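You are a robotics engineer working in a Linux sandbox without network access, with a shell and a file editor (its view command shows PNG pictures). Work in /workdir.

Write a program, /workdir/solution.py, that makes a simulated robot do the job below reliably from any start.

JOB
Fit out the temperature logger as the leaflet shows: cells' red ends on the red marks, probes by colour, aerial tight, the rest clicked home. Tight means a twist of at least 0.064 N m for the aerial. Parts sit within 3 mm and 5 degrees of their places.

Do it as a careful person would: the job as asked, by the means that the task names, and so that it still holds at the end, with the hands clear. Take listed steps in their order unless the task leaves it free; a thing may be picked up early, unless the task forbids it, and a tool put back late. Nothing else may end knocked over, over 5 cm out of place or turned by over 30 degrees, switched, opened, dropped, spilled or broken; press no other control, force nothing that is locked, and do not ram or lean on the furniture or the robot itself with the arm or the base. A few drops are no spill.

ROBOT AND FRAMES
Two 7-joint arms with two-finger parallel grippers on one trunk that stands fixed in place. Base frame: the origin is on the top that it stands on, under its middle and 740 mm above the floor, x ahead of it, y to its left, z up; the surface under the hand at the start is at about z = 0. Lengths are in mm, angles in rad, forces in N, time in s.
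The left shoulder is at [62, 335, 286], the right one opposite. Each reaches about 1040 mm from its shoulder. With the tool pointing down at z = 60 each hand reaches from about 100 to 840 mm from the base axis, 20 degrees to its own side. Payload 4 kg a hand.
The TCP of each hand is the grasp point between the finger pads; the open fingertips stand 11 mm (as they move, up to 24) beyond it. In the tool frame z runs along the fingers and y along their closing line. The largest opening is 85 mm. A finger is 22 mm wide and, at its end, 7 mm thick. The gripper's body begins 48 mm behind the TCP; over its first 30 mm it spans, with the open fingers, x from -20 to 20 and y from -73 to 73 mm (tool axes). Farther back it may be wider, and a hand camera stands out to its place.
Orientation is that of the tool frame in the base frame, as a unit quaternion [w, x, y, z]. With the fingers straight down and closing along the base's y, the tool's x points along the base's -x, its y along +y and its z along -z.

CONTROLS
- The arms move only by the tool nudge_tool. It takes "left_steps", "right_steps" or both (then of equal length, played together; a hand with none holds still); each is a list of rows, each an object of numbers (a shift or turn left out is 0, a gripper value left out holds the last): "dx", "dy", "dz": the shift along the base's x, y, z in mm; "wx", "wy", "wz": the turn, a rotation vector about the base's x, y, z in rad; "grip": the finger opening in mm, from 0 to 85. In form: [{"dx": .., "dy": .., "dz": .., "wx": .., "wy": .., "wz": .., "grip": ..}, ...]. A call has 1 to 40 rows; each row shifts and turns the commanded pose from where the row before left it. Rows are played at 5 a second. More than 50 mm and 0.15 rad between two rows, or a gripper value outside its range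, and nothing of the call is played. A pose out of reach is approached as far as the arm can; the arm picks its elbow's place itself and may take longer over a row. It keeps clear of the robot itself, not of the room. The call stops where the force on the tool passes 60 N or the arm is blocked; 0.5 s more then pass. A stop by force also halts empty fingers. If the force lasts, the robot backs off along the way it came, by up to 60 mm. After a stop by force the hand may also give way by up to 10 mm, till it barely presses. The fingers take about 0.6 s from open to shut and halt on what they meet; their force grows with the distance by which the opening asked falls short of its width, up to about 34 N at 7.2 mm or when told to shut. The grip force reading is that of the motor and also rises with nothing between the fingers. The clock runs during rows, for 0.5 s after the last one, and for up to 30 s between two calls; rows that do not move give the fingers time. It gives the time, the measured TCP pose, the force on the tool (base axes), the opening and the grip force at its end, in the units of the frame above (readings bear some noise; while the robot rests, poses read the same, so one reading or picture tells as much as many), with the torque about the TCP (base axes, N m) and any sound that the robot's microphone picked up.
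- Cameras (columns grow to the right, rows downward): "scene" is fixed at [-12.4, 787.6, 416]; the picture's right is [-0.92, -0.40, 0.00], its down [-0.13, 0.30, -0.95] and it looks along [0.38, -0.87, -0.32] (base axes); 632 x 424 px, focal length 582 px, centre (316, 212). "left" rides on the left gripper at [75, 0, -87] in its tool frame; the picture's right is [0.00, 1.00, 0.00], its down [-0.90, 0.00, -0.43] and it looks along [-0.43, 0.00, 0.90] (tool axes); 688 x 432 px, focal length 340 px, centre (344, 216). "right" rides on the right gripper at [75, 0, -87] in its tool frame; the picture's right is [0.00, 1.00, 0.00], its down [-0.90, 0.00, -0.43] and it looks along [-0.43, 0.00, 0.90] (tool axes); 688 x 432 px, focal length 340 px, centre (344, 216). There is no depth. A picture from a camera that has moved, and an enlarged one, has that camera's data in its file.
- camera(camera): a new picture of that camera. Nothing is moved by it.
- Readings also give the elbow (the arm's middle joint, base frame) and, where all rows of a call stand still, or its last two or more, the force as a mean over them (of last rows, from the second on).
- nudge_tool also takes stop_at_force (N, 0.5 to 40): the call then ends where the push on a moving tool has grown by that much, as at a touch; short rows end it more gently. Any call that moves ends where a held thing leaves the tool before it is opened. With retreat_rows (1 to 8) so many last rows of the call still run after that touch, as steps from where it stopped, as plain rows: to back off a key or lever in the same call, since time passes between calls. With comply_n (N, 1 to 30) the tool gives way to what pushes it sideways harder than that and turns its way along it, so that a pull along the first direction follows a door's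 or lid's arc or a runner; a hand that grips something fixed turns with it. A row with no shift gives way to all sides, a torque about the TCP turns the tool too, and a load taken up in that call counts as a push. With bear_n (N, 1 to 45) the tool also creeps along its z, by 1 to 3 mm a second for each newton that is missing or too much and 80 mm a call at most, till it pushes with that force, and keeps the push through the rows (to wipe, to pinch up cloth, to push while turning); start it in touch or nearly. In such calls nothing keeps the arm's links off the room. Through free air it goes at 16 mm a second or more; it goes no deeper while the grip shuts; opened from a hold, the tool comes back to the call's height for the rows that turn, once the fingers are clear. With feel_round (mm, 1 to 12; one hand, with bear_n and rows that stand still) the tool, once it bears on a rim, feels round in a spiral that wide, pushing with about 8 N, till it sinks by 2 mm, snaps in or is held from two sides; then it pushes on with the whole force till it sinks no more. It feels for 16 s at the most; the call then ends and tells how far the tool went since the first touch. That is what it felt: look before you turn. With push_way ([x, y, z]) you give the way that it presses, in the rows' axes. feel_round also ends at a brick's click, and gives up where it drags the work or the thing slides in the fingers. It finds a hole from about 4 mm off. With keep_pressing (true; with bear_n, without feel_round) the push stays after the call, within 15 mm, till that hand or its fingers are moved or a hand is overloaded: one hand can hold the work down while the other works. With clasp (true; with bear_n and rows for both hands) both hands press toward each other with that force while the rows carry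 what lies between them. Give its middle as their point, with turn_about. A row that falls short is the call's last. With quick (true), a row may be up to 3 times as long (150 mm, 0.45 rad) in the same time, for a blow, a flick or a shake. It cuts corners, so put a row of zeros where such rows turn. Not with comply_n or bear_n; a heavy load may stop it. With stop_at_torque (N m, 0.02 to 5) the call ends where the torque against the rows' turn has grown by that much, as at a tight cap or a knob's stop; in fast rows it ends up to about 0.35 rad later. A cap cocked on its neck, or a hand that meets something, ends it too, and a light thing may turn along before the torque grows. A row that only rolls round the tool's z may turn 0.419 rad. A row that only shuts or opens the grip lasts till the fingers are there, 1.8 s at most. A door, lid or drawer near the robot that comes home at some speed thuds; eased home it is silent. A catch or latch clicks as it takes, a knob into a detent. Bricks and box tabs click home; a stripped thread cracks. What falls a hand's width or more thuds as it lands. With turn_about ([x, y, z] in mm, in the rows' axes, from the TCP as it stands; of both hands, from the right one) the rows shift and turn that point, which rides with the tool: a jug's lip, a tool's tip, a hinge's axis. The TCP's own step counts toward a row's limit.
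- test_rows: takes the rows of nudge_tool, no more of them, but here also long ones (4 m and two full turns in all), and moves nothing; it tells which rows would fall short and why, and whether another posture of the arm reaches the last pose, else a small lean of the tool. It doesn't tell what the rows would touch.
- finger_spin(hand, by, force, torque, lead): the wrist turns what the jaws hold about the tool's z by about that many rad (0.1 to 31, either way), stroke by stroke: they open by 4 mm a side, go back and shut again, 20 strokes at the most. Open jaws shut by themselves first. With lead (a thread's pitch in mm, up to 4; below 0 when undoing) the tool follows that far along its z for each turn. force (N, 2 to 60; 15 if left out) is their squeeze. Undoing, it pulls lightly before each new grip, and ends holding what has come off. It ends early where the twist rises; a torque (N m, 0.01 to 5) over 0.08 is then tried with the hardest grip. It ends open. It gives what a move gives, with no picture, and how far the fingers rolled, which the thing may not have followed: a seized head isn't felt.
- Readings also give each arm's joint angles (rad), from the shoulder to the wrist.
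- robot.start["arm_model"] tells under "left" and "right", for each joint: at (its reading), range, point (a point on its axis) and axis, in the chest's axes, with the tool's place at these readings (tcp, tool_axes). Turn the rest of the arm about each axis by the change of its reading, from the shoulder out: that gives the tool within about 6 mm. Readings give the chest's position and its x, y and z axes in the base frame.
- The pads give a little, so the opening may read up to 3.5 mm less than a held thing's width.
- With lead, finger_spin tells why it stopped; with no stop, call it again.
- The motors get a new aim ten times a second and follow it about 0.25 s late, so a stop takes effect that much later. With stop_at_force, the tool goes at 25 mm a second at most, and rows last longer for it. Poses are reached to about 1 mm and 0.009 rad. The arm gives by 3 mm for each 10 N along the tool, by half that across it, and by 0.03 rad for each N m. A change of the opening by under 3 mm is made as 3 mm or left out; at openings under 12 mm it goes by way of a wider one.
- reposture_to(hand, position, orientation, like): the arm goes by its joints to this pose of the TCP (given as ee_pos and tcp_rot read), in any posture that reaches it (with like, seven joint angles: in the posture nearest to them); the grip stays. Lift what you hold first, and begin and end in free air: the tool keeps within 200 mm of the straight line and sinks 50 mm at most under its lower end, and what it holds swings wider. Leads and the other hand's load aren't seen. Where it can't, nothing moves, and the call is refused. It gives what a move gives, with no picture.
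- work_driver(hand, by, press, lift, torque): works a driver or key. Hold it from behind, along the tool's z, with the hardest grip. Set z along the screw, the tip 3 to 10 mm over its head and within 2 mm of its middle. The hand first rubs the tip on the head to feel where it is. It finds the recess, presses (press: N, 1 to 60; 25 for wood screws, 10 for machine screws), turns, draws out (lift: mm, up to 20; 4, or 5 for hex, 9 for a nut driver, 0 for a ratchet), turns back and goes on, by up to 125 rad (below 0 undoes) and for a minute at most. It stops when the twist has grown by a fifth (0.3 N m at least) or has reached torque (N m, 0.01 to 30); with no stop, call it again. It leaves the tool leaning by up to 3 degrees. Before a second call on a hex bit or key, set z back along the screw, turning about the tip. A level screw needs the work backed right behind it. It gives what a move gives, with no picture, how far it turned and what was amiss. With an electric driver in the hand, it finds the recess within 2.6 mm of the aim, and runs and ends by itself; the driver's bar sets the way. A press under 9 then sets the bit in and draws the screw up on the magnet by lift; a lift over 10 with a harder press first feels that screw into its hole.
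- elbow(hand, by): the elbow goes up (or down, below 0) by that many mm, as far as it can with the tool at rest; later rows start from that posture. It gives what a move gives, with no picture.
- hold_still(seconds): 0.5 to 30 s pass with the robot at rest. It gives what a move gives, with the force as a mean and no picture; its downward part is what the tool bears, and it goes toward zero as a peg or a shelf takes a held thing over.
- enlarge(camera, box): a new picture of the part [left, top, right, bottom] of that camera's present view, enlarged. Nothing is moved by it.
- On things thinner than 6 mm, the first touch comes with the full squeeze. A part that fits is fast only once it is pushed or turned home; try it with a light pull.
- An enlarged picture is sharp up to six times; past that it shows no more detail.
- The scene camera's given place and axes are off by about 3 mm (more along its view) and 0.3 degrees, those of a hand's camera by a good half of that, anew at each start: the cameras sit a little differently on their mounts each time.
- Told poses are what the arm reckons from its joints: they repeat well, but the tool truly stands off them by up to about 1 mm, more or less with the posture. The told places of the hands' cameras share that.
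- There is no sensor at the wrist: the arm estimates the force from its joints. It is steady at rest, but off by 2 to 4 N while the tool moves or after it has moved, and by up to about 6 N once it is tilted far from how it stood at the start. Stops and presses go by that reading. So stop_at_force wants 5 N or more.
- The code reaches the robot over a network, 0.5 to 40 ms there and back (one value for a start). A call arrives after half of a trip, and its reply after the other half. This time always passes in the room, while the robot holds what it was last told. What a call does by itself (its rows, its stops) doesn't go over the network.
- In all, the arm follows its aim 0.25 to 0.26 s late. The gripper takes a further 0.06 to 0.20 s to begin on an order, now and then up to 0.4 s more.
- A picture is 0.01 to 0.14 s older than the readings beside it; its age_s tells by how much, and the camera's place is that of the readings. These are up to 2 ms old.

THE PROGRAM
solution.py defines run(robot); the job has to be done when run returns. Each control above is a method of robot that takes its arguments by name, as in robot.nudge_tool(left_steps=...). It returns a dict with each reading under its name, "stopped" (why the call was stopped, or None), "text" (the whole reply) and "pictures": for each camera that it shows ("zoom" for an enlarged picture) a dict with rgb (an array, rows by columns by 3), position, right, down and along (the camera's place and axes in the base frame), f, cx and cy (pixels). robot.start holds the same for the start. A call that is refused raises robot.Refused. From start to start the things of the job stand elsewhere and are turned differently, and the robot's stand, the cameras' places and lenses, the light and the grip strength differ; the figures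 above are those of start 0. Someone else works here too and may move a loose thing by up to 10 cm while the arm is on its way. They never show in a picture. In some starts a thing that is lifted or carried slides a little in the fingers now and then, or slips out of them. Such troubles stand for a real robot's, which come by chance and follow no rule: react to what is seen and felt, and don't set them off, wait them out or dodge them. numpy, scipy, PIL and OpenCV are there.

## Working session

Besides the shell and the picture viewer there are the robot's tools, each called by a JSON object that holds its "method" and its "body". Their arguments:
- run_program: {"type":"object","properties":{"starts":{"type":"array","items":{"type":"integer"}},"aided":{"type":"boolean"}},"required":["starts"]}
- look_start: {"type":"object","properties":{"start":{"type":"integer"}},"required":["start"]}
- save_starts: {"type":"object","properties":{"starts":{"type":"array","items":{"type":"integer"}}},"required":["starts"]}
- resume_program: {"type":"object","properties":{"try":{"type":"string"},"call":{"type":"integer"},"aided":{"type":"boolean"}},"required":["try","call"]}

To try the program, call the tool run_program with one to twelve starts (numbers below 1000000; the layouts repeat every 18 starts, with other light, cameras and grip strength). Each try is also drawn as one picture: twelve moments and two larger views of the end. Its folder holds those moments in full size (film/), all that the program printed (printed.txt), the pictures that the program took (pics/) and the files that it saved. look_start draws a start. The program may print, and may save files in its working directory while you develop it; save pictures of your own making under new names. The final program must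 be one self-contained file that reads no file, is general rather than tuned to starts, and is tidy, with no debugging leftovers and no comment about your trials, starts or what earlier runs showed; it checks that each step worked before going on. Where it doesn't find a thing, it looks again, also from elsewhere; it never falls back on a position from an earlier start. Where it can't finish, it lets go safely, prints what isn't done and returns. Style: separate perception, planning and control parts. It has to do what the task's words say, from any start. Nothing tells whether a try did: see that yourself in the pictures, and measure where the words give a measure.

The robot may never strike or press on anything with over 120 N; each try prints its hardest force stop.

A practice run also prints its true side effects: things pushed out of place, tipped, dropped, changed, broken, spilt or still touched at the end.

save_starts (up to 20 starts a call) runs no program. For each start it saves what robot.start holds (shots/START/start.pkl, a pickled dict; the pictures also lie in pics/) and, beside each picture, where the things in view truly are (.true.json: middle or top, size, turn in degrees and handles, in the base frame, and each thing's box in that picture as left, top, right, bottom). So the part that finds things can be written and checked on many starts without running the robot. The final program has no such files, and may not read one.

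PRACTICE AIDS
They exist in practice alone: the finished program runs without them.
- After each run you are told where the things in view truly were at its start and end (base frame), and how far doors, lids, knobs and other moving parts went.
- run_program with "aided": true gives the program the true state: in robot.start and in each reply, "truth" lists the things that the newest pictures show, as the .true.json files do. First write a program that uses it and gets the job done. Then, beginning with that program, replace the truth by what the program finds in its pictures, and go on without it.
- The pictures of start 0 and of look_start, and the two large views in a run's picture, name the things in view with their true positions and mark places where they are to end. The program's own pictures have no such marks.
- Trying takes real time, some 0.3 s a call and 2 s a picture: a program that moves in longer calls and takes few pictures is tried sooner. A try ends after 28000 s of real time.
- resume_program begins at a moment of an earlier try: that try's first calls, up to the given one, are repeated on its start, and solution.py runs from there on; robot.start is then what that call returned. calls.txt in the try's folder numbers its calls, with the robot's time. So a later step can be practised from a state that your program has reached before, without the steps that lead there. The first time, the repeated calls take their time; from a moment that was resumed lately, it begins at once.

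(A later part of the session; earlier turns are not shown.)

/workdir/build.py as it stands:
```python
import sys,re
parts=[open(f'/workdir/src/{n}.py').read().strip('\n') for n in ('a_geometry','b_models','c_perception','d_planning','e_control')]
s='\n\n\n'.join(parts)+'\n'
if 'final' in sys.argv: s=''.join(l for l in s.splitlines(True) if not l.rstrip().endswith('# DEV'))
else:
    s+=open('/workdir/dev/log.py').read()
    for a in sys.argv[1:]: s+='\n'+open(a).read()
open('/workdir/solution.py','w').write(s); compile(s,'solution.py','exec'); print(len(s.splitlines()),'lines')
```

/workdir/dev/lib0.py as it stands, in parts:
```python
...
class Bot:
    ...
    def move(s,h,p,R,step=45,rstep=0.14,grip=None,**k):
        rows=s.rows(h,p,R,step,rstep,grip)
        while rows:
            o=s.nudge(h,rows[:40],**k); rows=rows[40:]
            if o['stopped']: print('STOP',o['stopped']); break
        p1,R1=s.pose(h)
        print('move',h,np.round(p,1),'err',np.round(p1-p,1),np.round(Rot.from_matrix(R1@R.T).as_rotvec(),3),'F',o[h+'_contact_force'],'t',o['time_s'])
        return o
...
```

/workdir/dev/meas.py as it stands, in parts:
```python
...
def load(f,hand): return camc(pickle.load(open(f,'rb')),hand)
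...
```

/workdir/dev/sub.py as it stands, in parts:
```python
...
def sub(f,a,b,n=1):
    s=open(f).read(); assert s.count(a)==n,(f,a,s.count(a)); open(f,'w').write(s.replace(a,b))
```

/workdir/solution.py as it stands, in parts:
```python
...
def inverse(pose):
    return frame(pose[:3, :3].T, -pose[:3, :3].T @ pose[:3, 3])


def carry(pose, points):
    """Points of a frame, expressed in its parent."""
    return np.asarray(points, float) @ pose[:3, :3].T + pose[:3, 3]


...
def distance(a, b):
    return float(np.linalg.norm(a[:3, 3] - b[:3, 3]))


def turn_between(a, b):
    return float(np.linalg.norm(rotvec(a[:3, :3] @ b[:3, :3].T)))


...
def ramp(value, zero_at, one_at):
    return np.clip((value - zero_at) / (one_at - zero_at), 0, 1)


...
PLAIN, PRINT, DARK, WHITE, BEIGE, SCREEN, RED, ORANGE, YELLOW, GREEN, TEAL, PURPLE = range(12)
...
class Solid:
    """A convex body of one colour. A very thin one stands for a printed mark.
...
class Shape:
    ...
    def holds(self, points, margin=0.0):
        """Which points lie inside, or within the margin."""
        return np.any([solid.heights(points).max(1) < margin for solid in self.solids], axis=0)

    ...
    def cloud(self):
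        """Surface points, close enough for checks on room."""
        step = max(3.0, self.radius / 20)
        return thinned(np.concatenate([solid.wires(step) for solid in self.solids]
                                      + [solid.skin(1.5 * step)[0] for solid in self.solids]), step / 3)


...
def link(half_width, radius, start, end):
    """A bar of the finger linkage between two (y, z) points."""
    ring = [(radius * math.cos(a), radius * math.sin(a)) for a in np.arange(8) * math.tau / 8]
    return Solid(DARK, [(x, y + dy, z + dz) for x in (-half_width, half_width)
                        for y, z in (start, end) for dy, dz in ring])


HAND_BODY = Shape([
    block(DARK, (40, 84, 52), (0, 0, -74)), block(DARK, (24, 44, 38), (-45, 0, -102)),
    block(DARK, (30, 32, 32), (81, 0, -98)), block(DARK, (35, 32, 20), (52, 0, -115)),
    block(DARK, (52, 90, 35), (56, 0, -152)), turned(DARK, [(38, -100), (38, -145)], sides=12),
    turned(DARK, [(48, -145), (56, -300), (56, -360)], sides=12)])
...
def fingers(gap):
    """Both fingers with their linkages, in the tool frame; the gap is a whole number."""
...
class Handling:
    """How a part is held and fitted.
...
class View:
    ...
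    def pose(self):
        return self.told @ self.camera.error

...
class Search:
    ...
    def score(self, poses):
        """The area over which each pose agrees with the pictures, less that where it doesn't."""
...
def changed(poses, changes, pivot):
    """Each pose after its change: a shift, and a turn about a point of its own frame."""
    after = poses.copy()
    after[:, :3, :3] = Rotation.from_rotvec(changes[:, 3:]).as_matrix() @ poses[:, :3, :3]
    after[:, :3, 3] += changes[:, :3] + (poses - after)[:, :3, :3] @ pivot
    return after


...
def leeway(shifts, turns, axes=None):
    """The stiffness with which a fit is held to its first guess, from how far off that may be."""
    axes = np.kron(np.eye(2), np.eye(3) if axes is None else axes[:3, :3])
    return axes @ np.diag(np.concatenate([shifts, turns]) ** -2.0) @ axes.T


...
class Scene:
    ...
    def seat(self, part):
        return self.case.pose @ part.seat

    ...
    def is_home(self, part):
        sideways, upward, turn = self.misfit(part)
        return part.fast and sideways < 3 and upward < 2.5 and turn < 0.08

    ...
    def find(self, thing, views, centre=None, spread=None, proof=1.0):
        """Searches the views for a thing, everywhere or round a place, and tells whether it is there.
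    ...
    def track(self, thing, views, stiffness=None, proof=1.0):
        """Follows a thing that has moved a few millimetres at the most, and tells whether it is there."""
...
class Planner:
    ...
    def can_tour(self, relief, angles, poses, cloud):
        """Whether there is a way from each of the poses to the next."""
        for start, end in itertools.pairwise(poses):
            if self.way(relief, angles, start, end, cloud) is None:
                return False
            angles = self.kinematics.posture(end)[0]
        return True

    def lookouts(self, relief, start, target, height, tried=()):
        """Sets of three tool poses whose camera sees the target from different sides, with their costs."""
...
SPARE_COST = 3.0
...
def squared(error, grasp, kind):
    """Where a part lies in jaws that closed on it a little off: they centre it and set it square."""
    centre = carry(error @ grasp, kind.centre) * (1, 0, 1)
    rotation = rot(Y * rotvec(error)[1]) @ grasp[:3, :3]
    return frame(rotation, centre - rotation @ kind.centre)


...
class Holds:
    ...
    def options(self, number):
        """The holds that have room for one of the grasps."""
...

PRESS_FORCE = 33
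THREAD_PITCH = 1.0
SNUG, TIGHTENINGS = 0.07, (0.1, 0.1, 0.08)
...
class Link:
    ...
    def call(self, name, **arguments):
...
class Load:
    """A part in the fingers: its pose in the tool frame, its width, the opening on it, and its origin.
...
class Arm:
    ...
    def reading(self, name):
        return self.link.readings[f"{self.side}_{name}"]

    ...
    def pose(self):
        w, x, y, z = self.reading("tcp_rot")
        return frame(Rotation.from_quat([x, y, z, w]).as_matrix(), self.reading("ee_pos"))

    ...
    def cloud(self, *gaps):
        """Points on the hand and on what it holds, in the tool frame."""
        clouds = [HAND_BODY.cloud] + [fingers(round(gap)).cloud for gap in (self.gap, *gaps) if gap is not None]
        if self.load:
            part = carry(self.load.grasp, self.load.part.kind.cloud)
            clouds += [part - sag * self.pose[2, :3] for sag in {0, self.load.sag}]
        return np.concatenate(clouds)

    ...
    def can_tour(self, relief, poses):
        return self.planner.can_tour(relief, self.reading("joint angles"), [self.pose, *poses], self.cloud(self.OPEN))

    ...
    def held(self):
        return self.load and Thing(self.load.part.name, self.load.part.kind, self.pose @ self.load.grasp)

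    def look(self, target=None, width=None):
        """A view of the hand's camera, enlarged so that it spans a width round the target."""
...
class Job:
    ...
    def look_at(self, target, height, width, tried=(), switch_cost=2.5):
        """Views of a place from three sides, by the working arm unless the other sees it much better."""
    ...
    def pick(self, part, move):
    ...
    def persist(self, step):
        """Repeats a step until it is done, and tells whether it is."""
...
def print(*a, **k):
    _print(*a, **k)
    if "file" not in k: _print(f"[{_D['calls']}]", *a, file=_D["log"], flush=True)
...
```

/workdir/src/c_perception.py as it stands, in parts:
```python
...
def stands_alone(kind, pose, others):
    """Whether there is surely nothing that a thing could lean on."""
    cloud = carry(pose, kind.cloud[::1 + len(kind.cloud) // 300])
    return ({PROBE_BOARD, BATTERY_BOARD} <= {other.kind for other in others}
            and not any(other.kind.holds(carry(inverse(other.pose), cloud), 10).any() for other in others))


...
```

```bash
cd /workdir && sed -n 341,660p src/e_control.py
```

```text
        return True

    def look_round(self, place, tried=()):
        """Checks all that is round a place, and searches there for things that are missing."""
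        self.use_nearer(place)
        views = self.look_at(place * (1, 1, 0), 340, 620, tried)
        self.scene.review(views)
        for thing in self.scene.loose():
            if thing.pose is None:
                self.scene.find(thing, views, place, 190, 0.8)
        return views

    def close_views(self, thing):
        """Views of a thing from a new side. A doubtful thing that can't be looked at gives none."""
        radius = thing.kind.radius
        try:
            views = self.look_at(thing.middle, 160 + 1.4 * radius, 3.2 * radius + 90, self.lookouts[thing][-2:])
        except Setback:
            if thing.doubtful:
                return []
            raise
        self.lookouts[thing].append(views[0].tool)
        return views

    def look_closely(self, thing):
        """Measures a thing and checks what lies near it; tells whether it is there."""
        scene = self.scene
        on_case = distance(thing.pose, scene.case.pose) < 130
        if not on_case:
            self.use_nearer(thing.middle)
        views = self.close_views(thing)
        if views and on_case and not scene.track(scene.case, views, proof=1.2):
            self.find_case()
            views = self.close_views(thing)
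        if views and (thing.fast and scene.track(thing, views) or scene.find(thing, views, thing.middle, 60)):
            scene.review(views, thing)
            thing.doubtful = False
            return True
        scene.phantoms.append(Thing("phantom", thing.kind, thing.pose))
        scene.lose(thing)
        return False

    def examine(self, thing):
        """Makes sure of a thing's pose; if it isn't where it was, looks round there, then everywhere."""
        scene = self.scene
        if thing.pose is not None and self.look_closely(thing):
            return
        scene.phantoms.clear()
        place, sides = thing.last_place, []
        for wide in (False, False, True, True):
            if wide:
                views = self.survey()
                scene.review(views)
                scene.find(thing, views, proof=0.6)
            elif place is not None:
                with contextlib.suppress(Setback):
                    sides.append(self.look_round(place, sides)[0].tool)
            if thing.pose is not None and self.look_closely(thing):
                scene.phantoms.clear()
                return
        thing.last_place, thing.strictness = place, max(0.65, 0.78 * thing.strictness)
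        raise Setback(f"the {thing.name} is not to be seen")

    def find_case(self):
        """Makes sure of the case's pose, wherever it has gone."""
        scene, tried = self.scene, []
        for _ in range(2):
            views = self.look_at(scene.case.pose[:3, 3], 330, 620, tried)
            tried.append(views[0].tool)
            if scene.find(scene.case, views):
                return views
        if not scene.find(scene.case, self.survey()):
            raise Setback("the case is not to be seen")
        return self.look_at(scene.case.pose[:3, 3], 330, 620)

    # ----- handling

    def check_part(self, part):
        """A last look at a part from just over it. One that is twice measured alike counts as there."""
        view = self.arm.look(part.middle, 3 * part.kind.radius + 40)
        if not self.scene.track(part, [view], leeway((3, 3, 0.1), (0.002, 0.002, 0.02)), 0.7):
            before, self.missed_at[part] = self.missed_at.get(part), part.pose
            if before is None or mismatch(part.kind, before, part.pose) > 5:
                raise Setback(f"the {part.name} is no longer where it was")

    def pick(self, part, move):
        arm, kind, relief = self.use(move.side), part.kind, self.relief()
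        planned, tool = part.pose, move.pick.tool
        grasp = inverse(tool) @ planned
        tips = carry(tool, Z * tip_reach(move.width))
        height = max(30, carry(planned, kind.corners)[:, 2].max() + 14 - tips[2])
        hover = shifted(tool, tool[:3, 2] * height / tool[2, 2])
        rise = max(0, 10 - relief.room(carry(hover, arm.cloud(move.pick.gap)), 6))
        hover = shifted(hover, Z * rise) if rise < 40 else shifted(tool, way_out(tool) * height)
        try:
            arm.travel(relief, hover, move.pick.gap)
        except Setback:
            arm.planner.shunned.append(tool)
            raise
        self.check_part(part)
        tool = kind.nearest_twin(part.pose, planned) @ inverse(grasp)
        above = shifted(tool, way_out(tool) * height)
        if distance(arm.pose, above) > 8:
            arm.travel(relief, above)
        arm.settle(above, 0.6)
        if arm.feel_to(shifted(tool, way_out(tool) * 2)) > 3:
            arm.give_up(tool, above, f"something is in the way of the fingers at the {part.name}")
        arm.feel_to(tool)
        note("pick at", part, inverse(tool) @ arm.pose, arm.reading("contact_force"))  # DEV
        arm.grip(0)
        note("gripped", arm.gap, move.width)  # DEV
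        if not move.width - 4 < arm.gap < move.width + 2.5:
            arm.grip(move.pick.gap)
            arm.give_up(tool, above, f"the fingers did not close on the {part.name} as they should")
        arm.load = Load(part, squared(inverse(arm.pose) @ tool, grasp, kind), move.width, arm.gap, tool @ grasp)
        self.scene.lose(part)
        self.presses[part], self.lookouts[part], part.strictness = 0, [], 1.0
        push = arm.push
        arm.follow([shifted(arm.pose, Z * 22)], 6)
        if arm.push < min(push, 0) - 5.2:
            arm.planner.shunned.append(tool)
            raise Setback(f"something heavy comes along with the {part.name}")

    def put_down(self, hold):
        arm, load = self.arm, self.arm.load
        if not is_over(arm.pose, hold.tool):
            over = shifted(hold.tool, Z * (20 + load.sag))
            arm.travel(self.relief(), over)
            arm.settle(over, 0.8)
        arm.feel_to(shifted(hold.tool, -Z), 5)
        self.scene.place(load.part, arm.pose @ load.grasp)
        arm.grip(hold.gap)

    def put_for(self, goals, like):
        load = self.arm.load
        return best_put(self.arm.planner, self.relief(), load.part.kind, load.grasp, load.width, goals, like)

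    def let_go(self):
        """Puts what a hand still holds back where it came from, or else on the bare table."""
        for arm in self.arms.values():
            if arm.load:
                load = self.use(arm.side).load
                back = Hold(load.origin @ inverse(load.grasp), load.width + PLAYS[-1][0], 0)
                spots = itertools.chain(*parking_poses(self.relief(), load.part.kind))
                if is_over(arm.pose, back.tool):
                    self.put_down(back)
                else:
                    home = None if load.sag else self.put_for([load.origin], back.tool)
                    self.put_down(home or self.put_for(spots, arm.pose) or back)

    def aim(self):
        """Measures the part in the fingers and the case under it; tells whether the case is there."""
        arm, scene, load = self.arm, self.scene, self.arm.load
        held = arm.held()
        views = [arm.look(), arm.look((held.middle + scene.seat(load.part)[:3, 3]) / 2, 3 * held.kind.radius + 30)]
        if not scene.regauge(held, views) and load.part not in self.distrusted:
            self.distrusted.add(load.part)
            arm.distrust_load()
        load.grasp = inverse(arm.pose) @ held.pose
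        for view in views:
            view.hand[1:] = [held]
        return scene.track(scene.case, views, leeway((5, 5, 0.3), (0.001, 0.001, 0.05)))

    def deliver(self, put):
        """Takes the load to its seat; if it has slid, or the case has moved, or it misses, aims anew."""
        arm, load = self.arm, self.arm.load
        part, kind = load.part, load.part.kind
        for _ in range(4):
            hover = shifted(put.tool, Z * (kind.handling.depth + 16))
            arm.travel(self.relief(), hover)
            aimed = self.aim()
            if not aimed:
                self.find_case()
                self.use(arm.side)
            seat = self.scene.seat(part)
            tool = kind.nearest_twin(seat, put.tool @ load.grasp) @ inverse(load.grasp)
            note("aim", inverse(put.tool) @ tool)  # DEV
            if distance(tool, put.tool) > 3.5 or turn_between(tool, put.tool) > 0.05:
                put = self.put_for([seat], tool)
                if put is None:
                    break
                aimed = aimed and distance(put.tool, tool) < 2 and distance(hover, tool) < kind.handling.depth + 28
            if aimed and self.insert(tool):
                part.pose = seat
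                arm.grip(put.gap)
                return
        raise Setback(f"the {part.name} could not be brought into its seat")

    def insert(self, tool):
        """Lowers the load and pushes or screws it home; tells whether it may be let go there."""
        arm, part = self.arm, self.arm.load.part
        handling = part.kind.handling
        arm.settle(shifted(tool, Z * (handling.depth + 8)), 1.0)
        arm.settle(shifted(tool, Z * (handling.depth + 2.5)), 0.3)
        clicks = self.link.clicks
        on_rim = arm.feel_to(tool, 5) > handling.entry
        note("touch", arm.pose[:3, 3] - tool[:3, 3], arm.reading("contact_force"))  # DEV
        if on_rim:
            on_rim = not arm.feel_in(handling.force)
            note("felt", arm.pose[:3, 3] - tool[:3, 3], arm.reading("contact_force"), self.link.clicks - clicks)  # DEV
        if part.kind is AERIAL:
            entered = not on_rim and arm.pose[2, 3] - tool[2, 3] > 1.5
            part.fast = entered and arm.screw_down()
        else:
            if self.link.clicks == clicks:
                arm.push_down(handling.force)
                note("pushed", arm.pose[:3, 3] - tool[:3, 3], arm.reading("contact_force"), self.link.clicks - clicks)  # DEV
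            if self.link.clicks == clicks and distance(arm.pose, tool) > 3:
                arm.feel_in(handling.force)
                note("felt", arm.pose[:3, 3] - tool[:3, 3], arm.reading("contact_force"), self.link.clicks - clicks)  # DEV
            part.fast = self.link.clicks > clicks
            entered = part.fast or arm.pose[2, 3] - tool[2, 3] < 0.6 * handling.depth
        if not entered:
            arm.follow([shifted(arm.pose, Z * 20)], 5)
        return entered

    def drive_home(self, part):
        """Presses a part that stands in its seat home with the fingertips, or screws it down."""
        self.presses[part] += 1
        standing = shifted(self.scene.seat(part), Z * self.scene.misfit(part)[1])
        choice = best_press(self.planners, self.relief(part), part.kind, standing)
        if choice is None:
            raise Setback(f"there is no room for the fingers over the {part.name}")
        arm, hold = self.use(choice[0]), choice[1]
        over = shifted(hold.tool, Z * (15 if hold.gap == 0 else part.kind.corners[:, 2].max()))
        arm.travel(self.relief(), over, hold.gap)
        arm.settle(over)
        if part.kind is AERIAL:
            arm.feel_to(hold.tool, 5)
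            part.fast = arm.screw_down()
        else:
            arm.feel_to(shifted(hold.tool, -Z * 4), 5)
            arm.push_down(PRESS_FORCE)
            note("pressed", part, arm.pose[:3, 3] - hold.tool[:3, 3])  # DEV
            part.fast = True
        arm.follow([over], 10)

    def shove(self, part):
        """Shoves a part that can't be gripped where it lies into the open."""
        choice = best_shove(self.planners, self.relief(part), part.kind, part.pose)
        if choice is None:
            raise Setback(f"there is no room to take hold of the {part.name}")
        side, tool, shift = choice
        note("shove", part.name, side, tool, shift)  # DEV
        arm, over = self.use(side), shifted(tool, Z * 25)
        arm.travel(self.relief(), over, 0)
        arm.settle(over)
        if arm.feel_to(tool) > 3:
            arm.give_up(tool, over, f"something is in the way of the fingers at the {part.name}")
        arm.feel_to(shifted(tool, shift))
        self.scene.place(part, shifted(part.pose, (arm.pose - tool)[:3, 3] * (1, 1, 0)))
        arm.follow([shifted(arm.pose, -3 * unit(shift))], 3)

    # ----- the job

    def fit_step(self, part):
        """Looks at a part and does the next thing that it needs; tells whether it is fitted."""
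        scene = self.scene
        for other in scene.loose():
            if other.doubtful and other is not part:
                with contextlib.suppress(Setback):
                    self.examine(other)
                other.doubtful = False
        self.examine(part)
        sideways, upward, turn = scene.misfit(part)
        note("misfit", part.name, sideways, upward, turn, part.fast)  # DEV
        if scene.is_home(part):
            part.fitted, part.pose = True, scene.seat(part)
        elif sideways < 3.5 and turn < 0.2 and upward < part.kind.handling.depth and (
                self.presses[part] < 2 or part.kind is AERIAL and upward < 5):
            self.drive_home(part)
        else:
            move = next_move(self.planners, self.relief(part), part, scene.seat(part))
            note("move", part.name, move)  # DEV
            if move is None:
                self.shove(part)
            elif np.allclose(move.goal, scene.seat(part)):
                self.pick(part, move)
                self.deliver(move.put)
            else:
                self.pick(part, move)
                self.put_down(move.put)
        return part.fitted

    def inspect(self):
        """Looks the logger over; a part that doesn't show in its seat counts as not fitted."""
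        scene, views = self.scene, self.find_case()
        for part in scene.parts:
            shown = scene.showing(part, views)
            if shown:
                part.fitted = scene.track(part, shown, leeway((1,) * 3, (0.01,) * 3), 0.8) and scene.is_home(part)
                note("inspected", part.name, *scene.misfit(part), part.fitted)  # DEV
        return True

    def persist(self, step):
        """Repeats a step until it is done, and tells whether it is."""
        for _ in range(self.ATTEMPTS):
            try:
                self.let_go()
                if step():
                    return True
            except Setback as setback:
                print(f"Setback: {setback}.")
        return False

    def fit_all(self):
        """Fits the parts that are not yet fitted, in their order; stops at one that can't be."""
        return all(part.fitted or self.persist(functools.partial(self.fit_step, part)) for part in self.scene.parts)

    def run(self):
        if self.persist(self.take_stock) and self.fit_all() and self.persist(self.inspect):
            self.fit_all()
        self.persist(self.park)
        missing = [part.name for part in self.scene.parts if not part.fitted]
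        print(f"Not fitted: {', '.join(missing)}." if missing else "All parts are fitted.")


def run(robot):
    Job(robot).run()
```

```bash
cd /workdir && python build.py final && awk '{ if (length($0)>115) print FILENAME": "FNR": "length($0) }' solution.py; python -m pyflakes solution.py 2>&1 | head; grep -n -i -E "DEV|note\(|heard\(|truth|debug|trial|start [0-9]" solution.py; grep -c "" solution.py; awk '{ n=length($0); if (n>100) a++; if (n>110) b++; if (n>120) c++ } END {print a,b,c}' solution.py
```

```text
2298 lines
solution.py: 430: 120
solution.py: 438: 125
solution.py: 444: 119
solution.py: 446: 128
solution.py: 449: 120
solution.py: 1753: 121
solution.py: 1754: 118
solution.py: 1760: 122
solution.py: 1800: 118
solution.py: 2287: 116
python3.13: No module named pyflakes
686:            trials = changed(np.repeat(poses, tries, 0), changes.reshape(-1, 6), self.kind.centre)
687:            order = np.argsort(-self.score(trials).reshape(-1, tries))[:, :tries // 8, None]
2298
109 27 4
```

```bash
cd /workdir && for f in src/*.py; do awk -v f=$f '{ if (length($0)>110 && $0 !~ /# DEV$/) print f":"FNR": "$0 }' $f; done
```

```text
src/b_models.py:295:                 [[colour]], 0.33, (-Z, X), 24, Handling(((Y, 15.8),), (X,), 15, 9, 22, 0.9, ((0, 0, 31), 9), ((Y, 5),)))
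src/b_models.py:301:             [[RED]], 0.33, (X, -Z), 24, Handling(((Y, 26), (Z, 50)), (X,), 20, 12, 16, 0.45, ((-13, 0, 0), 0)))
src/b_models.py:303:              [[TEAL]], 0.33, (-Z, Y, Z, X), 2, Handling(((Y, 42), (Z, 32)), (-Z, X, Y, Z), 26, 22, 22, 0.3, ((0, 0, 32), 0)))
src/b_models.py:309:                Handling(((X, 54), (Y, 34)), ((0, 0.55, -1), (0, -0.55, -1), Y, -Y, Z), 9, 8, 23, 0.7, ((0, 5, 16), 0)))
src/b_models.py:311:              [[ORANGE]], 0.33, (Y, X, -Z, Z), 2, Handling(((X, 19), (Y, 12), (Z, 45)), (Y, X), 12, 8, 20, 0.9, ((0, 0, 34), 0)))
src/b_models.py:314:               [[DARK]], 0.55, (-Z, X), 24, Handling(((Y, 10.5),), (-Z, X), 8, 6, 8, 0.05, ((0, 0, 15), 28), ((Y, 17),)))
src/c_perception.py:375:                 rows[:, 6:9], rows[:, 9:12] = -outward @ axes, np.cross(outward, points - view.pose[:3, 3]) @ axes
src/c_perception.py:433:     overlap = sum(kind.holds(carry(inverse(other.pose), core)).mean() for other in others if other.kind is kind)
src/c_perception.py:435:     return ramp(overlap, 0.3, 0.05) * (1 - lean * (0.6 if lean and stands_alone(kind, pose, others) else 0.15))
src/c_perception.py:517:     added = [Solid(solid.colour, carry(part.seat, solid.corners)) for part in parts for solid in part.kind.solids]
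src/c_perception.py:647:                 if len(shown) > 1 and not (self.track(thing, shown) or self.find(thing, shown, thing.middle, 60)):
src/d_planning.py:283:     rows = [(tool, cost + (0.25 * number if number < len(grips) else SPARE_COST), 100 * number + bearing, width)
src/d_planning.py:385:                 cost = costs[number] + pick_cost + put_cost + 0.02 * np.abs(pick.tool - put.tool)[:3, :3].sum()
src/e_control.py:85:         clouds = [HAND_BODY.cloud] + [fingers(round(gap)).cloud for gap in (self.gap, *gaps) if gap is not None]
src/e_control.py:96:             count = max(1, math.ceil(distance(before, after) / step), math.ceil(turn_between(before, after) / turn_step))
src/e_control.py:97:             rows += [dict(zip(("dx", "dy", "dz", "wx", "wy", "wz"), (change / count).tolist())) for _ in range(count)]
src/e_control.py:103:             stopped = self.link.call("nudge_tool", **{f"{self.side}_steps": rows[first:first + 40]}, **options)["stopped"]
src/e_control.py:144:         return self.planner.can_tour(relief, self.reading("joint angles"), [self.pose, *poses], self.cloud(self.OPEN))
src/e_control.py:217:         reply = self.link.call("finger_spin", hand=self.side, by=angle, force=30, torque=torque, lead=THREAD_PITCH)
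src/e_control.py:312:         arm, poses = next(((arm, poses) for arm, poses in options[:6] if arm.can_tour(relief, poses)), options[0])
src/e_control.py:323:             views += self.look_at(self.scene.case.pose[:3, 3], 250, 420, [view.tool for view in views], math.inf)
src/e_control.py:357:             views = self.look_at(thing.middle, 160 + 1.4 * radius, 3.2 * radius + 90, self.lookouts[thing][-2:])
src/e_control.py:455:         arm.load = Load(part, squared(inverse(arm.pose) @ tool, grasp, kind), move.width, arm.gap, tool @ grasp)
src/e_control.py:495:         views = [arm.look(), arm.look((held.middle + scene.seat(load.part)[:3, 3]) / 2, 3 * held.kind.radius + 30)]
src/e_control.py:522:                 aimed = aimed and distance(put.tool, tool) < 2 and distance(hover, tool) < kind.handling.depth + 28
src/e_control.py:631:                 part.fitted = scene.track(part, shown, leeway((1,) * 3, (0.01,) * 3), 0.8) and scene.is_home(part)
src/e_control.py:648:         return all(part.fitted or self.persist(functools.partial(self.fit_step, part)) for part in self.scene.parts)
```

```bash
cd /workdir && cp -r src src_bak9 && cat dev/sub.py && python - <<'E'
exec(open('dev/sub.py').read())
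sub(M,'''                [[colour]], 0.33, (-Z, X), 24, Handling(((Y, 15.8),), (X,), 15, 9, 22, 0.9, ((0, 0, 31), 9), ((Y, 5),)))''',
'''                [[colour]], 0.33, (-Z, X), 24,
                Handling(grips=((Y, 15.8),), parks=(X,), depth=15, entry=9, force=22, lean=0.9,
                         top=((0, 0, 31), 9), spare_grips=((Y, 5),)))''')
sub(M,'''            [[RED]], 0.33, (X, -Z), 24, Handling(((Y, 26), (Z, 50)), (X,), 20, 12, 16, 0.45, ((-13, 0, 0), 0)))''',
'''            [[RED]], 0.33, (X, -Z), 24,
            Handling(grips=((Y, 26), (Z, 50)), parks=(X,), depth=20, entry=12, force=16, lean=0.45,
                     top=((-13, 0, 0), 0)))''')
sub(M,'''             [[TEAL]], 0.33, (-Z, Y, Z, X), 2, Handling(((Y, 42), (Z, 32)), (-Z, X, Y, Z), 26, 22, 22, 0.3, ((0, 0, 32), 0)))''',
'''             [[TEAL]], 0.33, (-Z, Y, Z, X), 2,
             Handling(grips=((Y, 42), (Z, 32)), parks=(-Z, X, Y, Z), depth=26, entry=22, force=22, lean=0.3,
                      top=((0, 0, 32), 0)))''')
sub(M,'''               Handling(((X, 54), (Y, 34)), ((0, 0.55, -1), (0, -0.55, -1), Y, -Y, Z), 9, 8, 23, 0.7, ((0, 5, 16), 0)))''',
'''               Handling(grips=((X, 54), (Y, 34)), parks=((0, 0.55, -1), (0, -0.55, -1), Y, -Y, Z),
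                        depth=9, entry=8, force=23, lean=0.7, top=((0, 5, 16), 0)))''')
sub(M,'''             [[ORANGE]], 0.33, (Y, X, -Z, Z), 2, Handling(((X, 19), (Y, 12), (Z, 45)), (Y, X), 12, 8, 20, 0.9, ((0, 0, 34), 0)))''',
'''             [[ORANGE]], 0.33, (Y, X, -Z, Z), 2,
             Handling(grips=((X, 19), (Y, 12), (Z, 45)), parks=(Y, X), depth=12, entry=8, force=20, lean=0.9,
                      top=((0, 0, 34), 0)))''')
sub(M,'''              [[DARK]], 0.55, (-Z, X), 24, Handling(((Y, 10.5),), (-Z, X), 8, 6, 8, 0.05, ((0, 0, 15), 28), ((Y, 17),)))''',
'''              [[DARK]], 0.55, (-Z, X), 24,
              Handling(grips=((Y, 10.5),), parks=(-Z, X), depth=8, entry=6, force=8, lean=0.05,
                       top=((0, 0, 15), 28), spare_grips=((Y, 17),)))''')
sub(P,'''                rows[:, 6:9], rows[:, 9:12] = -outward @ axes, np.cross(outward, points - view.pose[:3, 3]) @ axes''',
'''                rows[:, 6:9] = -outward @ axes
                rows[:, 9:12] = np.cross(outward, points - view.pose[:3, 3]) @ axes''')
sub(P,'''    overlap = sum(kind.holds(carry(inverse(other.pose), core)).mean() for other in others if other.kind is kind)''',
'''    overlap = sum(kind.holds(carry(inverse(other.pose), core)).mean()
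                  for other in others if other.kind is kind)''')
sub(P,'''    return ramp(overlap, 0.3, 0.05) * (1 - lean * (0.6 if lean and stands_alone(kind, pose, others) else 0.15))''',
'''    doubt = 0.6 if lean and stands_alone(kind, pose, others) else 0.15
    return ramp(overlap, 0.3, 0.05) * (1 - lean * doubt)''')
sub(P,'''    added = [Solid(solid.colour, carry(part.seat, solid.corners)) for part in parts for solid in part.kind.solids]''',
'''    added = [Solid(solid.colour, carry(part.seat, solid.corners))
             for part in parts for solid in part.kind.solids]''')
sub(P,'''                if len(shown) > 1 and not (self.track(thing, shown) or self.find(thing, shown, thing.middle, 60)):''',
'''                if len(shown) > 1 and not (self.track(thing, shown)
                                           or self.find(thing, shown, thing.middle, 60)):''')
sub(P,'''            trials = changed(np.repeat(poses, tries, 0), changes.reshape(-1, 6), self.kind.centre)
            order = np.argsort(-self.score(trials)''','''            samples = changed(np.repeat(poses, tries, 0), changes.reshape(-1, 6), self.kind.centre)
            order = np.argsort(-self.score(samples)''')
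sub(L,'''    rows = [(tool, cost + (0.25 * number if number < len(grips) else SPARE_COST), 100 * number + bearing, width)''',
'''    extras = [0.25 * number for number in range(len(grips))] + [SPARE_COST] * len(spare_grips)
    rows = [(tool, cost + extras[number], 100 * number + bearing, width)''')
sub(L,'''                cost = costs[number] + pick_cost + put_cost + 0.02 * np.abs(pick.tool - put.tool)[:3, :3].sum()''',
'''                turning = np.abs(pick.tool - put.tool)[:3, :3].sum()
                cost = costs[number] + pick_cost + put_cost + 0.02 * turning''')
sub(C,'''        clouds = [HAND_BODY.cloud] + [fingers(round(gap)).cloud for gap in (self.gap, *gaps) if gap is not None]''',
'''        clouds = [HAND_BODY.cloud]
        clouds += [fingers(round(gap)).cloud for gap in (self.gap, *gaps) if gap is not None]''')
sub(C,'''            count = max(1, math.ceil(distance(before, after) / step), math.ceil(turn_between(before, after) / turn_step))
            rows += [dict(zip(("dx", "dy", "dz", "wx", "wy", "wz"), (change / count).tolist())) for _ in range(count)]''',
'''            count = math.ceil(max(1, distance(before, after) / step, turn_between(before, after) / turn_step))
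            rows += [dict(zip(ROW_FIELDS, (change / count).tolist())) for _ in range(count)]''')
sub(C,'''PRESS_FORCE = 33
''','''ROW_FIELDS = ("dx", "dy", "dz", "wx", "wy", "wz")
PRESS_FORCE = 33
''')
sub(C,'''            stopped = self.link.call("nudge_tool", **{f"{self.side}_steps": rows[first:first + 40]}, **options)["stopped"]''',
'''            steps = {f"{self.side}_steps": rows[first:first + 40]}
            stopped = self.link.call("nudge_tool", **steps, **options)["stopped"]''')
sub(C,'''        return self.planner.can_tour(relief, self.reading("joint angles"), [self.pose, *poses], self.cloud(self.OPEN))''',
'''        return self.planner.can_tour(relief, self.reading("joint angles"), [self.pose, *poses],
                                     self.cloud(self.OPEN))''')
sub(C,'''        reply = self.link.call("finger_spin", hand=self.side, by=angle, force=30, torque=torque, lead=THREAD_PITCH)''',
'''        reply = self.link.call("finger_spin", hand=self.side, by=angle, force=30, torque=torque,
                               lead=THREAD_PITCH)''')
sub(C,'''        arm, poses = next(((arm, poses) for arm, poses in options[:6] if arm.can_tour(relief, poses)), options[0])''',
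'''        passable = ((arm, poses) for arm, poses in options[:6] if arm.can_tour(relief, poses))
        arm, poses = next(passable, options[0])''')
sub(C,'''            views += self.look_at(self.scene.case.pose[:3, 3], 250, 420, [view.tool for view in views], math.inf)''',
'''            tried = [view.tool for view in views]
            views += self.look_at(self.scene.case.pose[:3, 3], 250, 420, tried, math.inf)''')
sub(C,'''        radius = thing.kind.radius
        try:
            views = self.look_at(thing.middle, 160 + 1.4 * radius, 3.2 * radius + 90, self.lookouts[thing][-2:])''',
'''        radius, tried = thing.kind.radius, self.lookouts[thing][-2:]
        try:
            views = self.look_at(thing.middle, 160 + 1.4 * radius, 3.2 * radius + 90, tried)''')
sub(C,'''        arm.load = Load(part, squared(inverse(arm.pose) @ tool, grasp, kind), move.width, arm.gap, tool @ grasp)''',
'''        as_held = squared(inverse(arm.pose) @ tool, grasp, kind)
        arm.load = Load(part, as_held, move.width, arm.gap, tool @ grasp)''')
sub(C,'''        views = [arm.look(), arm.look((held.middle + scene.seat(load.part)[:3, 3]) / 2, 3 * held.kind.radius + 30)]''',
'''        between = (held.middle + scene.seat(load.part)[:3, 3]) / 2
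        views = [arm.look(), arm.look(between, 3 * held.kind.radius + 30)]''')
sub(C,'''                aimed = aimed and distance(put.tool, tool) < 2 and distance(hover, tool) < kind.handling.depth + 28''',
'''                aimed = (aimed and distance(put.tool, tool) < 2
                         and distance(hover, tool) < kind.handling.depth + 28)''')
sub(C,'''                part.fitted = scene.track(part, shown, leeway((1,) * 3, (0.01,) * 3), 0.8) and scene.is_home(part)''',
'''                seen = scene.track(part, shown, leeway((1,) * 3, (0.01,) * 3), 0.8)
                part.fitted = seen and scene.is_home(part)''')
sub(C,'''        return all(part.fitted or self.persist(functools.partial(self.fit_step, part)) for part in self.scene.parts)''',
'''        return all(part.fitted or self.persist(functools.partial(self.fit_step, part))
                   for part in self.scene.parts)''')
E
python build.py final && awk '{ if (length($0)>110) print FNR": "length($0) }' solution.py; python - <<'E'
import ast,re,collections
src=open('/workdir/solution.py').read()
t=ast.parse(src)
names=collections.Counter(re.findall(r'[A-Za-z_]\w*',src))
for n in ast.walk(t):
    if isinstance(n,(ast.FunctionDef,ast.ClassDef)) and names[n.name]<2: print('unused def',n.name)
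    if isinstance(n,ast.FunctionDef):
        st={x.id for x in ast.walk(n) if isinstance(x,ast.Name) and isinstance(x.ctx,ast.Store)}
        ld={x.id for x in ast.walk(n) if isinstance(x,ast.Name) and isinstance(x.ctx,ast.Load)}
        args={a.arg for a in n.args.args}-{'self','cls'}
        u=(st|args)-ld-{'_'}
        if u: print(n.name,u)
for n in t.body:
    if isinstance(n,ast.Assign):
        for x in ast.walk(n):
            if isinstance(x,ast.Name) and isinstance(x.ctx,ast.Store) and names[x.id]<2: print('unused',x.id)
print(len(re.findall(r'\n\n\n\n',src)))
E
grep -n -B3 -A1 "^# ====" solution.py | head -80
```

```text
M,P,L,C,G='src/b_models.py','src/c_perception.py','src/d_planning.py','src/e_control.py','src/a_geometry.py'
def sub(f,a,b,n=1):
    s=open(f).read(); assert s.count(a)==n,(f,a,s.count(a)); open(f,'w').write(s.replace(a,b))
2328 lines
0
16-from scipy.spatial import ConvexHull
17-from scipy.spatial.transform import Rotation
18-
19:# =====================================================================================
20-# Geometry
21:# =====================================================================================
22-
--
135-            for s in np.arange(1, count + 1) / count]
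136-
137-
138:# =====================================================================================
139-# Models
140:# =====================================================================================
141-
--
509-            Thing("aerial", AERIAL, seat=flat(*STUD, 2.5)), *probes]
510-
511-
512:# =====================================================================================
513-# Perception
514:# =====================================================================================
515-
--
1170-        return support > CASE.proof
1171-
1172-
1173:# =====================================================================================
1174-# Planning
1175:# =====================================================================================
1176-
--
1676-    return None
1677-
1678-
1679:# =====================================================================================
1680-# Control
1681:# =====================================================================================
1682-
```

{"method": "run_program", "body": {"starts": [138,139,140,141,142,143]}}

```text
start 138: the program ran to its end; ended at 1012 s after 649 calls; force stops 0; side effects: none; picture: runs/035_start138/film.png
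truly, at the start (base frame, mm): logger case middle [304.0, 76.0, 29.0], turned -72.0 degrees; lithium cell middle [282.0, 422.0, 23.0], turned 131.0 degrees; lithium cell middle [277.0, 359.0, 23.0], turned -2.0 degrees; battery cover middle [370.0, 395.0, 26.0], turned -72.0 degrees; display module middle [318.0, -100.0, 22.0], turned 77.0 degrees; memory stick middle [268.0, -274.0, 6.0], turned 114.0 degrees; aerial middle [312.0, -205.0, 53.0], turned -90.0 degrees; red probe middle [366.0, -136.0, 55.0], turned -90.0 degrees; yellow probe middle [366.0, -212.0, 55.0], turned -90.0 degrees; green probe middle [366.0, -98.0, 55.0], turned -90.0 degrees; purple probe middle [366.0, -174.0, 55.0], turned -90.0 degrees; logger leaflet middle [538.0, 114.0, 133.0], turned -89.0 degrees; probe board middle [308.0, -155.0, 13.0], turned -90.0 degrees; battery board middle [318.0, 349.0, 7.0], turned -89.0 degrees
truly, at the end (base frame, mm): logger case middle [304.0, 76.0, 29.0], turned -72.0 degrees; battery cover middle [257.0, 61.0, 52.0], turned -72.0 degrees; display module middle [284.0, 127.0, 40.0], turned -72.0 degrees; memory stick middle [310.0, 47.0, 48.0], turned 108.0 degrees; aerial middle [370.0, 9.0, 82.0], turned -81.0 degrees; red probe middle [318.0, 169.0, 65.0], turned -98.0 degrees; yellow probe middle [329.0, 133.0, 65.0], turned -82.0 degrees; green probe middle [341.0, 97.0, 65.0], turned -87.0 degrees; purple probe middle [353.0, 60.0, 65.0], turned -92.0 degrees; battery board middle [318.0, 349.0, 7.0], turned -89.0 degrees
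Setback: the display is no longer where it was.
Setback: the green probe has slid in the fingers.
All parts are fitted.

start 139: the program ran to its end; ended at 1068 s after 665 calls; force stops 0; side effects: none; picture: runs/035_start139/film.png
truly, at the start (base frame, mm): logger case middle [191.0, -31.0, 29.0], turned 17.0 degrees; lithium cell middle [251.0, 168.0, 23.0], turned -174.0 degrees; battery cover middle [322.0, 233.0, 26.0], turned -95.0 degrees; display module middle [274.0, -197.0, 22.0], turned -99.0 degrees; memory stick middle [151.0, -220.0, 6.0], turned -4.0 degrees; aerial middle [285.0, -296.0, 53.0], turned -84.0 degrees; red probe middle [331.0, -222.0, 55.0], turned -84.0 degrees; yellow probe middle [339.0, -298.0, 55.0], turned -84.0 degrees; green probe middle [327.0, -184.0, 55.0], turned -84.0 degrees; purple probe middle [335.0, -260.0, 55.0], turned -84.0 degrees; logger leaflet middle [522.0, 86.0, 133.0], turned -87.0 degrees; probe board middle [275.0, -247.0, 13.0], turned -84.0 degrees
truly, at the end (base frame, mm): logger case middle [191.0, -31.0, 29.0], turned 18.0 degrees; battery cover middle [206.0, -78.0, 52.0], turned -162.0 degrees; display module middle [140.0, -50.0, 40.0], turned 17.0 degrees; memory stick middle [220.0, -25.0, 48.0], turned -163.0 degrees; aerial middle [258.0, 34.0, 82.0], turned -83.0 degrees; red probe middle [98.0, -16.0, 65.0], turned -82.0 degrees; yellow probe middle [134.0, -5.0, 65.0], turned -63.0 degrees; green probe middle [171.0, 7.0, 65.0], turned -123.0 degrees; purple probe middle [207.0, 18.0, 65.0], turned -103.0 degrees
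Setback: the red probe has slid in the fingers.
All parts are fitted.

start 140: the program ran to its end; ended at 938 s after 602 calls; force stops 0; side effects: none; picture: runs/035_start140/film.png
truly, at the start (base frame, mm): logger case middle [289.0, -28.0, 29.0], turned -136.0 degrees; battery cover middle [401.0, 225.0, 22.0], turned -95.0 degrees; display module middle [222.0, -238.0, 22.0], turned 128.0 degrees; memory stick middle [407.0, -321.0, 10.0], turned -87.0 degrees; aerial middle [309.0, -312.0, 53.0], turned -85.0 degrees; red probe middle [357.0, -238.0, 55.0], turned -85.0 degrees; yellow probe middle [363.0, -314.0, 55.0], turned -85.0 degrees; green probe middle [354.0, -201.0, 55.0], turned -85.0 degrees; purple probe middle [360.0, -276.0, 55.0], turned -85.0 degrees; logger leaflet middle [565.0, 0.0, 133.0], turned -95.0 degrees; probe board middle [301.0, -262.0, 13.0], turned -85.0 degrees
truly, at the end (base frame, mm): logger case middle [289.0, -28.0, 29.0], turned -136.0 degrees; battery cover middle [255.0, 8.0, 52.0], turned -136.0 degrees; display module middle [327.0, 12.0, 40.0], turned -137.0 degrees; memory stick middle [265.0, -47.0, 48.0], turned -137.0 degrees; aerial middle [257.0, -116.0, 82.0], turned -80.0 degrees; red probe middle [379.0, -1.0, 65.0], turned -92.0 degrees; yellow probe middle [351.0, -27.0, 65.0], turned -110.0 degrees; green probe middle [324.0, -53.0, 65.0], turned -99.0 degrees; purple probe middle [296.0, -79.0, 65.0], turned -84.0 degrees
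All parts are fitted.

start 141: the program ran to its end; ended at 937 s after 605 calls; force stops 0; side effects: none; picture: runs/035_start141/film.png
truly, at the start (base frame, mm): logger case middle [249.0, 23.0, 29.0], turned 150.0 degrees; lithium cell middle [278.0, 340.0, 23.0], turned 0.0 degrees; lithium cell middle [249.0, 241.0, 23.0], turned 160.0 degrees; battery cover middle [335.0, 244.0, 28.0], turned -113.0 degrees; display module middle [299.0, -204.0, 22.0], turned -125.0 degrees; memory stick middle [283.0, -295.0, 16.0], turned -78.0 degrees; aerial middle [325.0, -262.0, 53.0], turned -78.0 degrees; red probe middle [364.0, -184.0, 55.0], turned -78.0 degrees; yellow probe middle [380.0, -258.0, 55.0], turned -78.0 degrees; green probe middle [357.0, -146.0, 55.0], turned -78.0 degrees; purple probe middle [372.0, -221.0, 55.0], turned -78.0 degrees; logger leaflet middle [537.0, 151.0, 133.0], turned -86.0 degrees; probe board middle [311.0, -214.0, 13.0], turned -78.0 degrees
truly, at the end (base frame, mm): logger case middle [249.0, 23.0, 29.0], turned 150.0 degrees; battery cover middle [274.0, 65.0, 52.0], turned -31.0 degrees; display module middle [298.0, -2.0, 40.0], turned 150.0 degrees; memory stick middle [225.0, 41.0, 48.0], turned 150.0 degrees; aerial middle [155.0, 29.0, 82.0], turned -84.0 degrees; red probe middle [300.0, -56.0, 65.0], turned -74.0 degrees; yellow probe middle [267.0, -37.0, 65.0], turned -80.0 degrees; green probe middle [235.0, -17.0, 65.0], turned -66.0 degrees; purple probe middle [202.0, 2.0, 65.0], turned -74.0 degrees; battery board middle [313.0, 305.0, 7.0], turned -90.0 degrees
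All parts are fitted.

start 142: the program ran to its end; ended at 893 s after 561 calls; force stops 0; side effects: none; picture: runs/035_start142/film.png
truly, at the start (base frame, mm): logger case middle [284.0, 68.0, 29.0], turned -78.0 degrees; lithium cell middle [298.0, 401.0, 23.0], turned -7.0 degrees; lithium cell middle [339.0, 291.0, 23.0], turned 83.0 degrees; battery cover middle [365.0, 409.0, 28.0], turned -92.0 degrees; display module middle [333.0, -109.0, 22.0], turned 94.0 degrees; memory stick middle [275.0, -209.0, 35.0], turned -95.0 degrees; aerial middle [327.0, -214.0, 53.0], turned -95.0 degrees; red probe middle [387.0, -150.0, 55.0], turned -95.0 degrees; yellow probe middle [380.0, -226.0, 55.0], turned -95.0 degrees; green probe middle [390.0, -112.0, 55.0], turned -95.0 degrees; purple probe middle [383.0, -188.0, 55.0], turned -95.0 degrees; probe board middle [327.0, -164.0, 13.0], turned -95.0 degrees; logger leaflet middle [552.0, 42.0, 133.0], turned -85.0 degrees; battery board middle [328.0, 362.0, 7.0], turned -97.0 degrees
truly, at the end (base frame, mm): logger case middle [284.0, 68.0, 29.0], turned -78.0 degrees; battery cover middle [236.0, 58.0, 52.0], turned -78.0 degrees; display module middle [269.0, 121.0, 40.0], turned -78.0 degrees; memory stick middle [287.0, 38.0, 48.0], turned -78.0 degrees; aerial middle [342.0, -5.0, 82.0], turned -88.0 degrees; red probe middle [307.0, 159.0, 65.0], turned -90.0 degrees; yellow probe middle [315.0, 122.0, 65.0], turned -112.0 degrees; green probe middle [323.0, 85.0, 65.0], turned -99.0 degrees; purple probe middle [331.0, 47.0, 65.0], turned -96.0 degrees; battery board middle [328.0, 362.0, 7.0], turned -97.0 degrees
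All parts are fitted.

start 143: the program ran to its end; ended at 942 s after 592 calls; force stops 0; side effects: none; picture: runs/035_start143/film.png
truly, at the start (base frame, mm): logger case middle [271.0, 109.0, 29.0], turned 22.0 degrees; lithium cell middle [344.0, 391.0, 23.0], turned -2.0 degrees; lithium cell middle [378.0, 237.0, 13.0], turned -128.0 degrees; battery cover middle [447.0, 422.0, 27.0], turned 122.0 degrees; display module middle [254.0, -124.0, 12.0], turned 51.0 degrees; memory stick middle [354.0, -188.0, 16.0], turned 106.0 degrees; aerial middle [381.0, -221.0, 53.0], turned -85.0 degrees; red probe middle [428.0, -148.0, 55.0], turned -85.0 degrees; yellow probe middle [435.0, -223.0, 55.0], turned -85.0 degrees; green probe middle [425.0, -110.0, 55.0], turned -85.0 degrees; purple probe middle [432.0, -185.0, 55.0], turned -85.0 degrees; logger leaflet middle [620.0, 95.0, 133.0], turned -91.0 degrees; probe board middle [372.0, -172.0, 13.0], turned -85.0 degrees; battery board middle [378.0, 355.0, 7.0], turned -92.0 degrees
truly, at the end (base frame, mm): logger case middle [271.0, 109.0, 29.0], turned 22.0 degrees; battery cover middle [289.0, 64.0, 52.0], turned -158.0 degrees; display module middle [221.0, 85.0, 40.0], turned 23.0 degrees; memory stick middle [300.0, 118.0, 48.0], turned 22.0 degrees; aerial middle [332.0, 180.0, 82.0], turned -109.0 degrees; red probe middle [177.0, 116.0, 65.0], turned -76.0 degrees; yellow probe middle [212.0, 130.0, 65.0], turned -52.0 degrees; green probe middle [247.0, 145.0, 65.0], turned -125.0 degrees; purple probe middle [282.0, 159.0, 65.0], turned -115.0 degrees; battery board middle [378.0, 355.0, 7.0], turned -92.0 degrees
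All parts are fitted.
```

View /workdir/runs/035_start138/film.png

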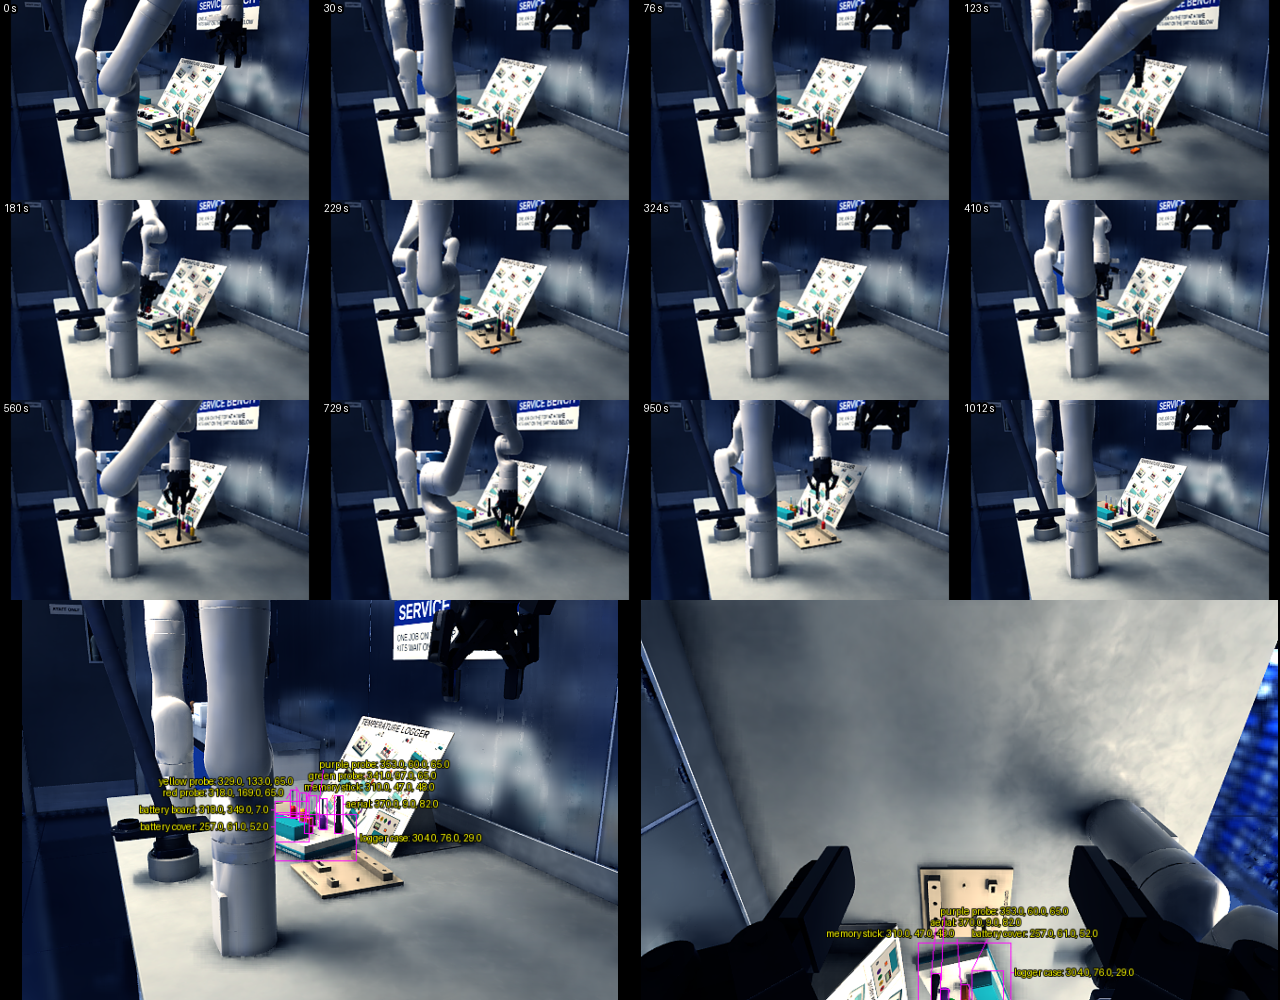

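```bash
cd /workdir; ls runs/035_start138 runs/035_start138/film; ls runs/035_start138/pics | head -5; ls runs/035_start138/pics | wc -l; grep -n finger_spin runs/035_start13*/calls.txt | head; head -5 runs/035_start138/calls.txt; cat runs/035_start138/pics/$(ls runs/035_start138/pics | grep json | sed -n 30p)
```

```text
runs/035_start138:
calls.txt
film
film.png
pics
printed.txt
solution.py

runs/035_start138/film:
00_0s.png
01_30s.png
02_76s.png
03_123s.png
04_181s.png
05_229s.png
06_324s.png
07_410s.png
08_560s.png
09_729s.png
10_950s.png
11_1012s.png
000_left.json
000_left.png
000_right.json
000_right.png
000_scene.json
264
runs/035_start138/calls.txt:412:412 656.2 s finger_spin
runs/035_start138/calls.txt:413:413 679.3 s finger_spin
runs/035_start138/calls.txt:414:414 690.2 s finger_spin
runs/035_start139/calls.txt:408:408 656.4 s finger_spin
runs/035_start139/calls.txt:409:409 678.7 s finger_spin
runs/035_start139/calls.txt:410:410 690.3 s finger_spin
1 0.3 s test_rows
2 8.7 s nudge_tool
3 8.8 s test_rows
4 17.1 s nudge_tool
5 18.3 s nudge_tool
{"position": [344.7, 433.1, 272.7], "right": [0.8665, 0.4992, -0.001], "down": [0.4506, -0.7812, 0.4322], "along": [0.215, -0.3749, -0.9018], "f": 913.4, "cx": 714.3, "cy": 520.5, "age_s": 0.04}
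```

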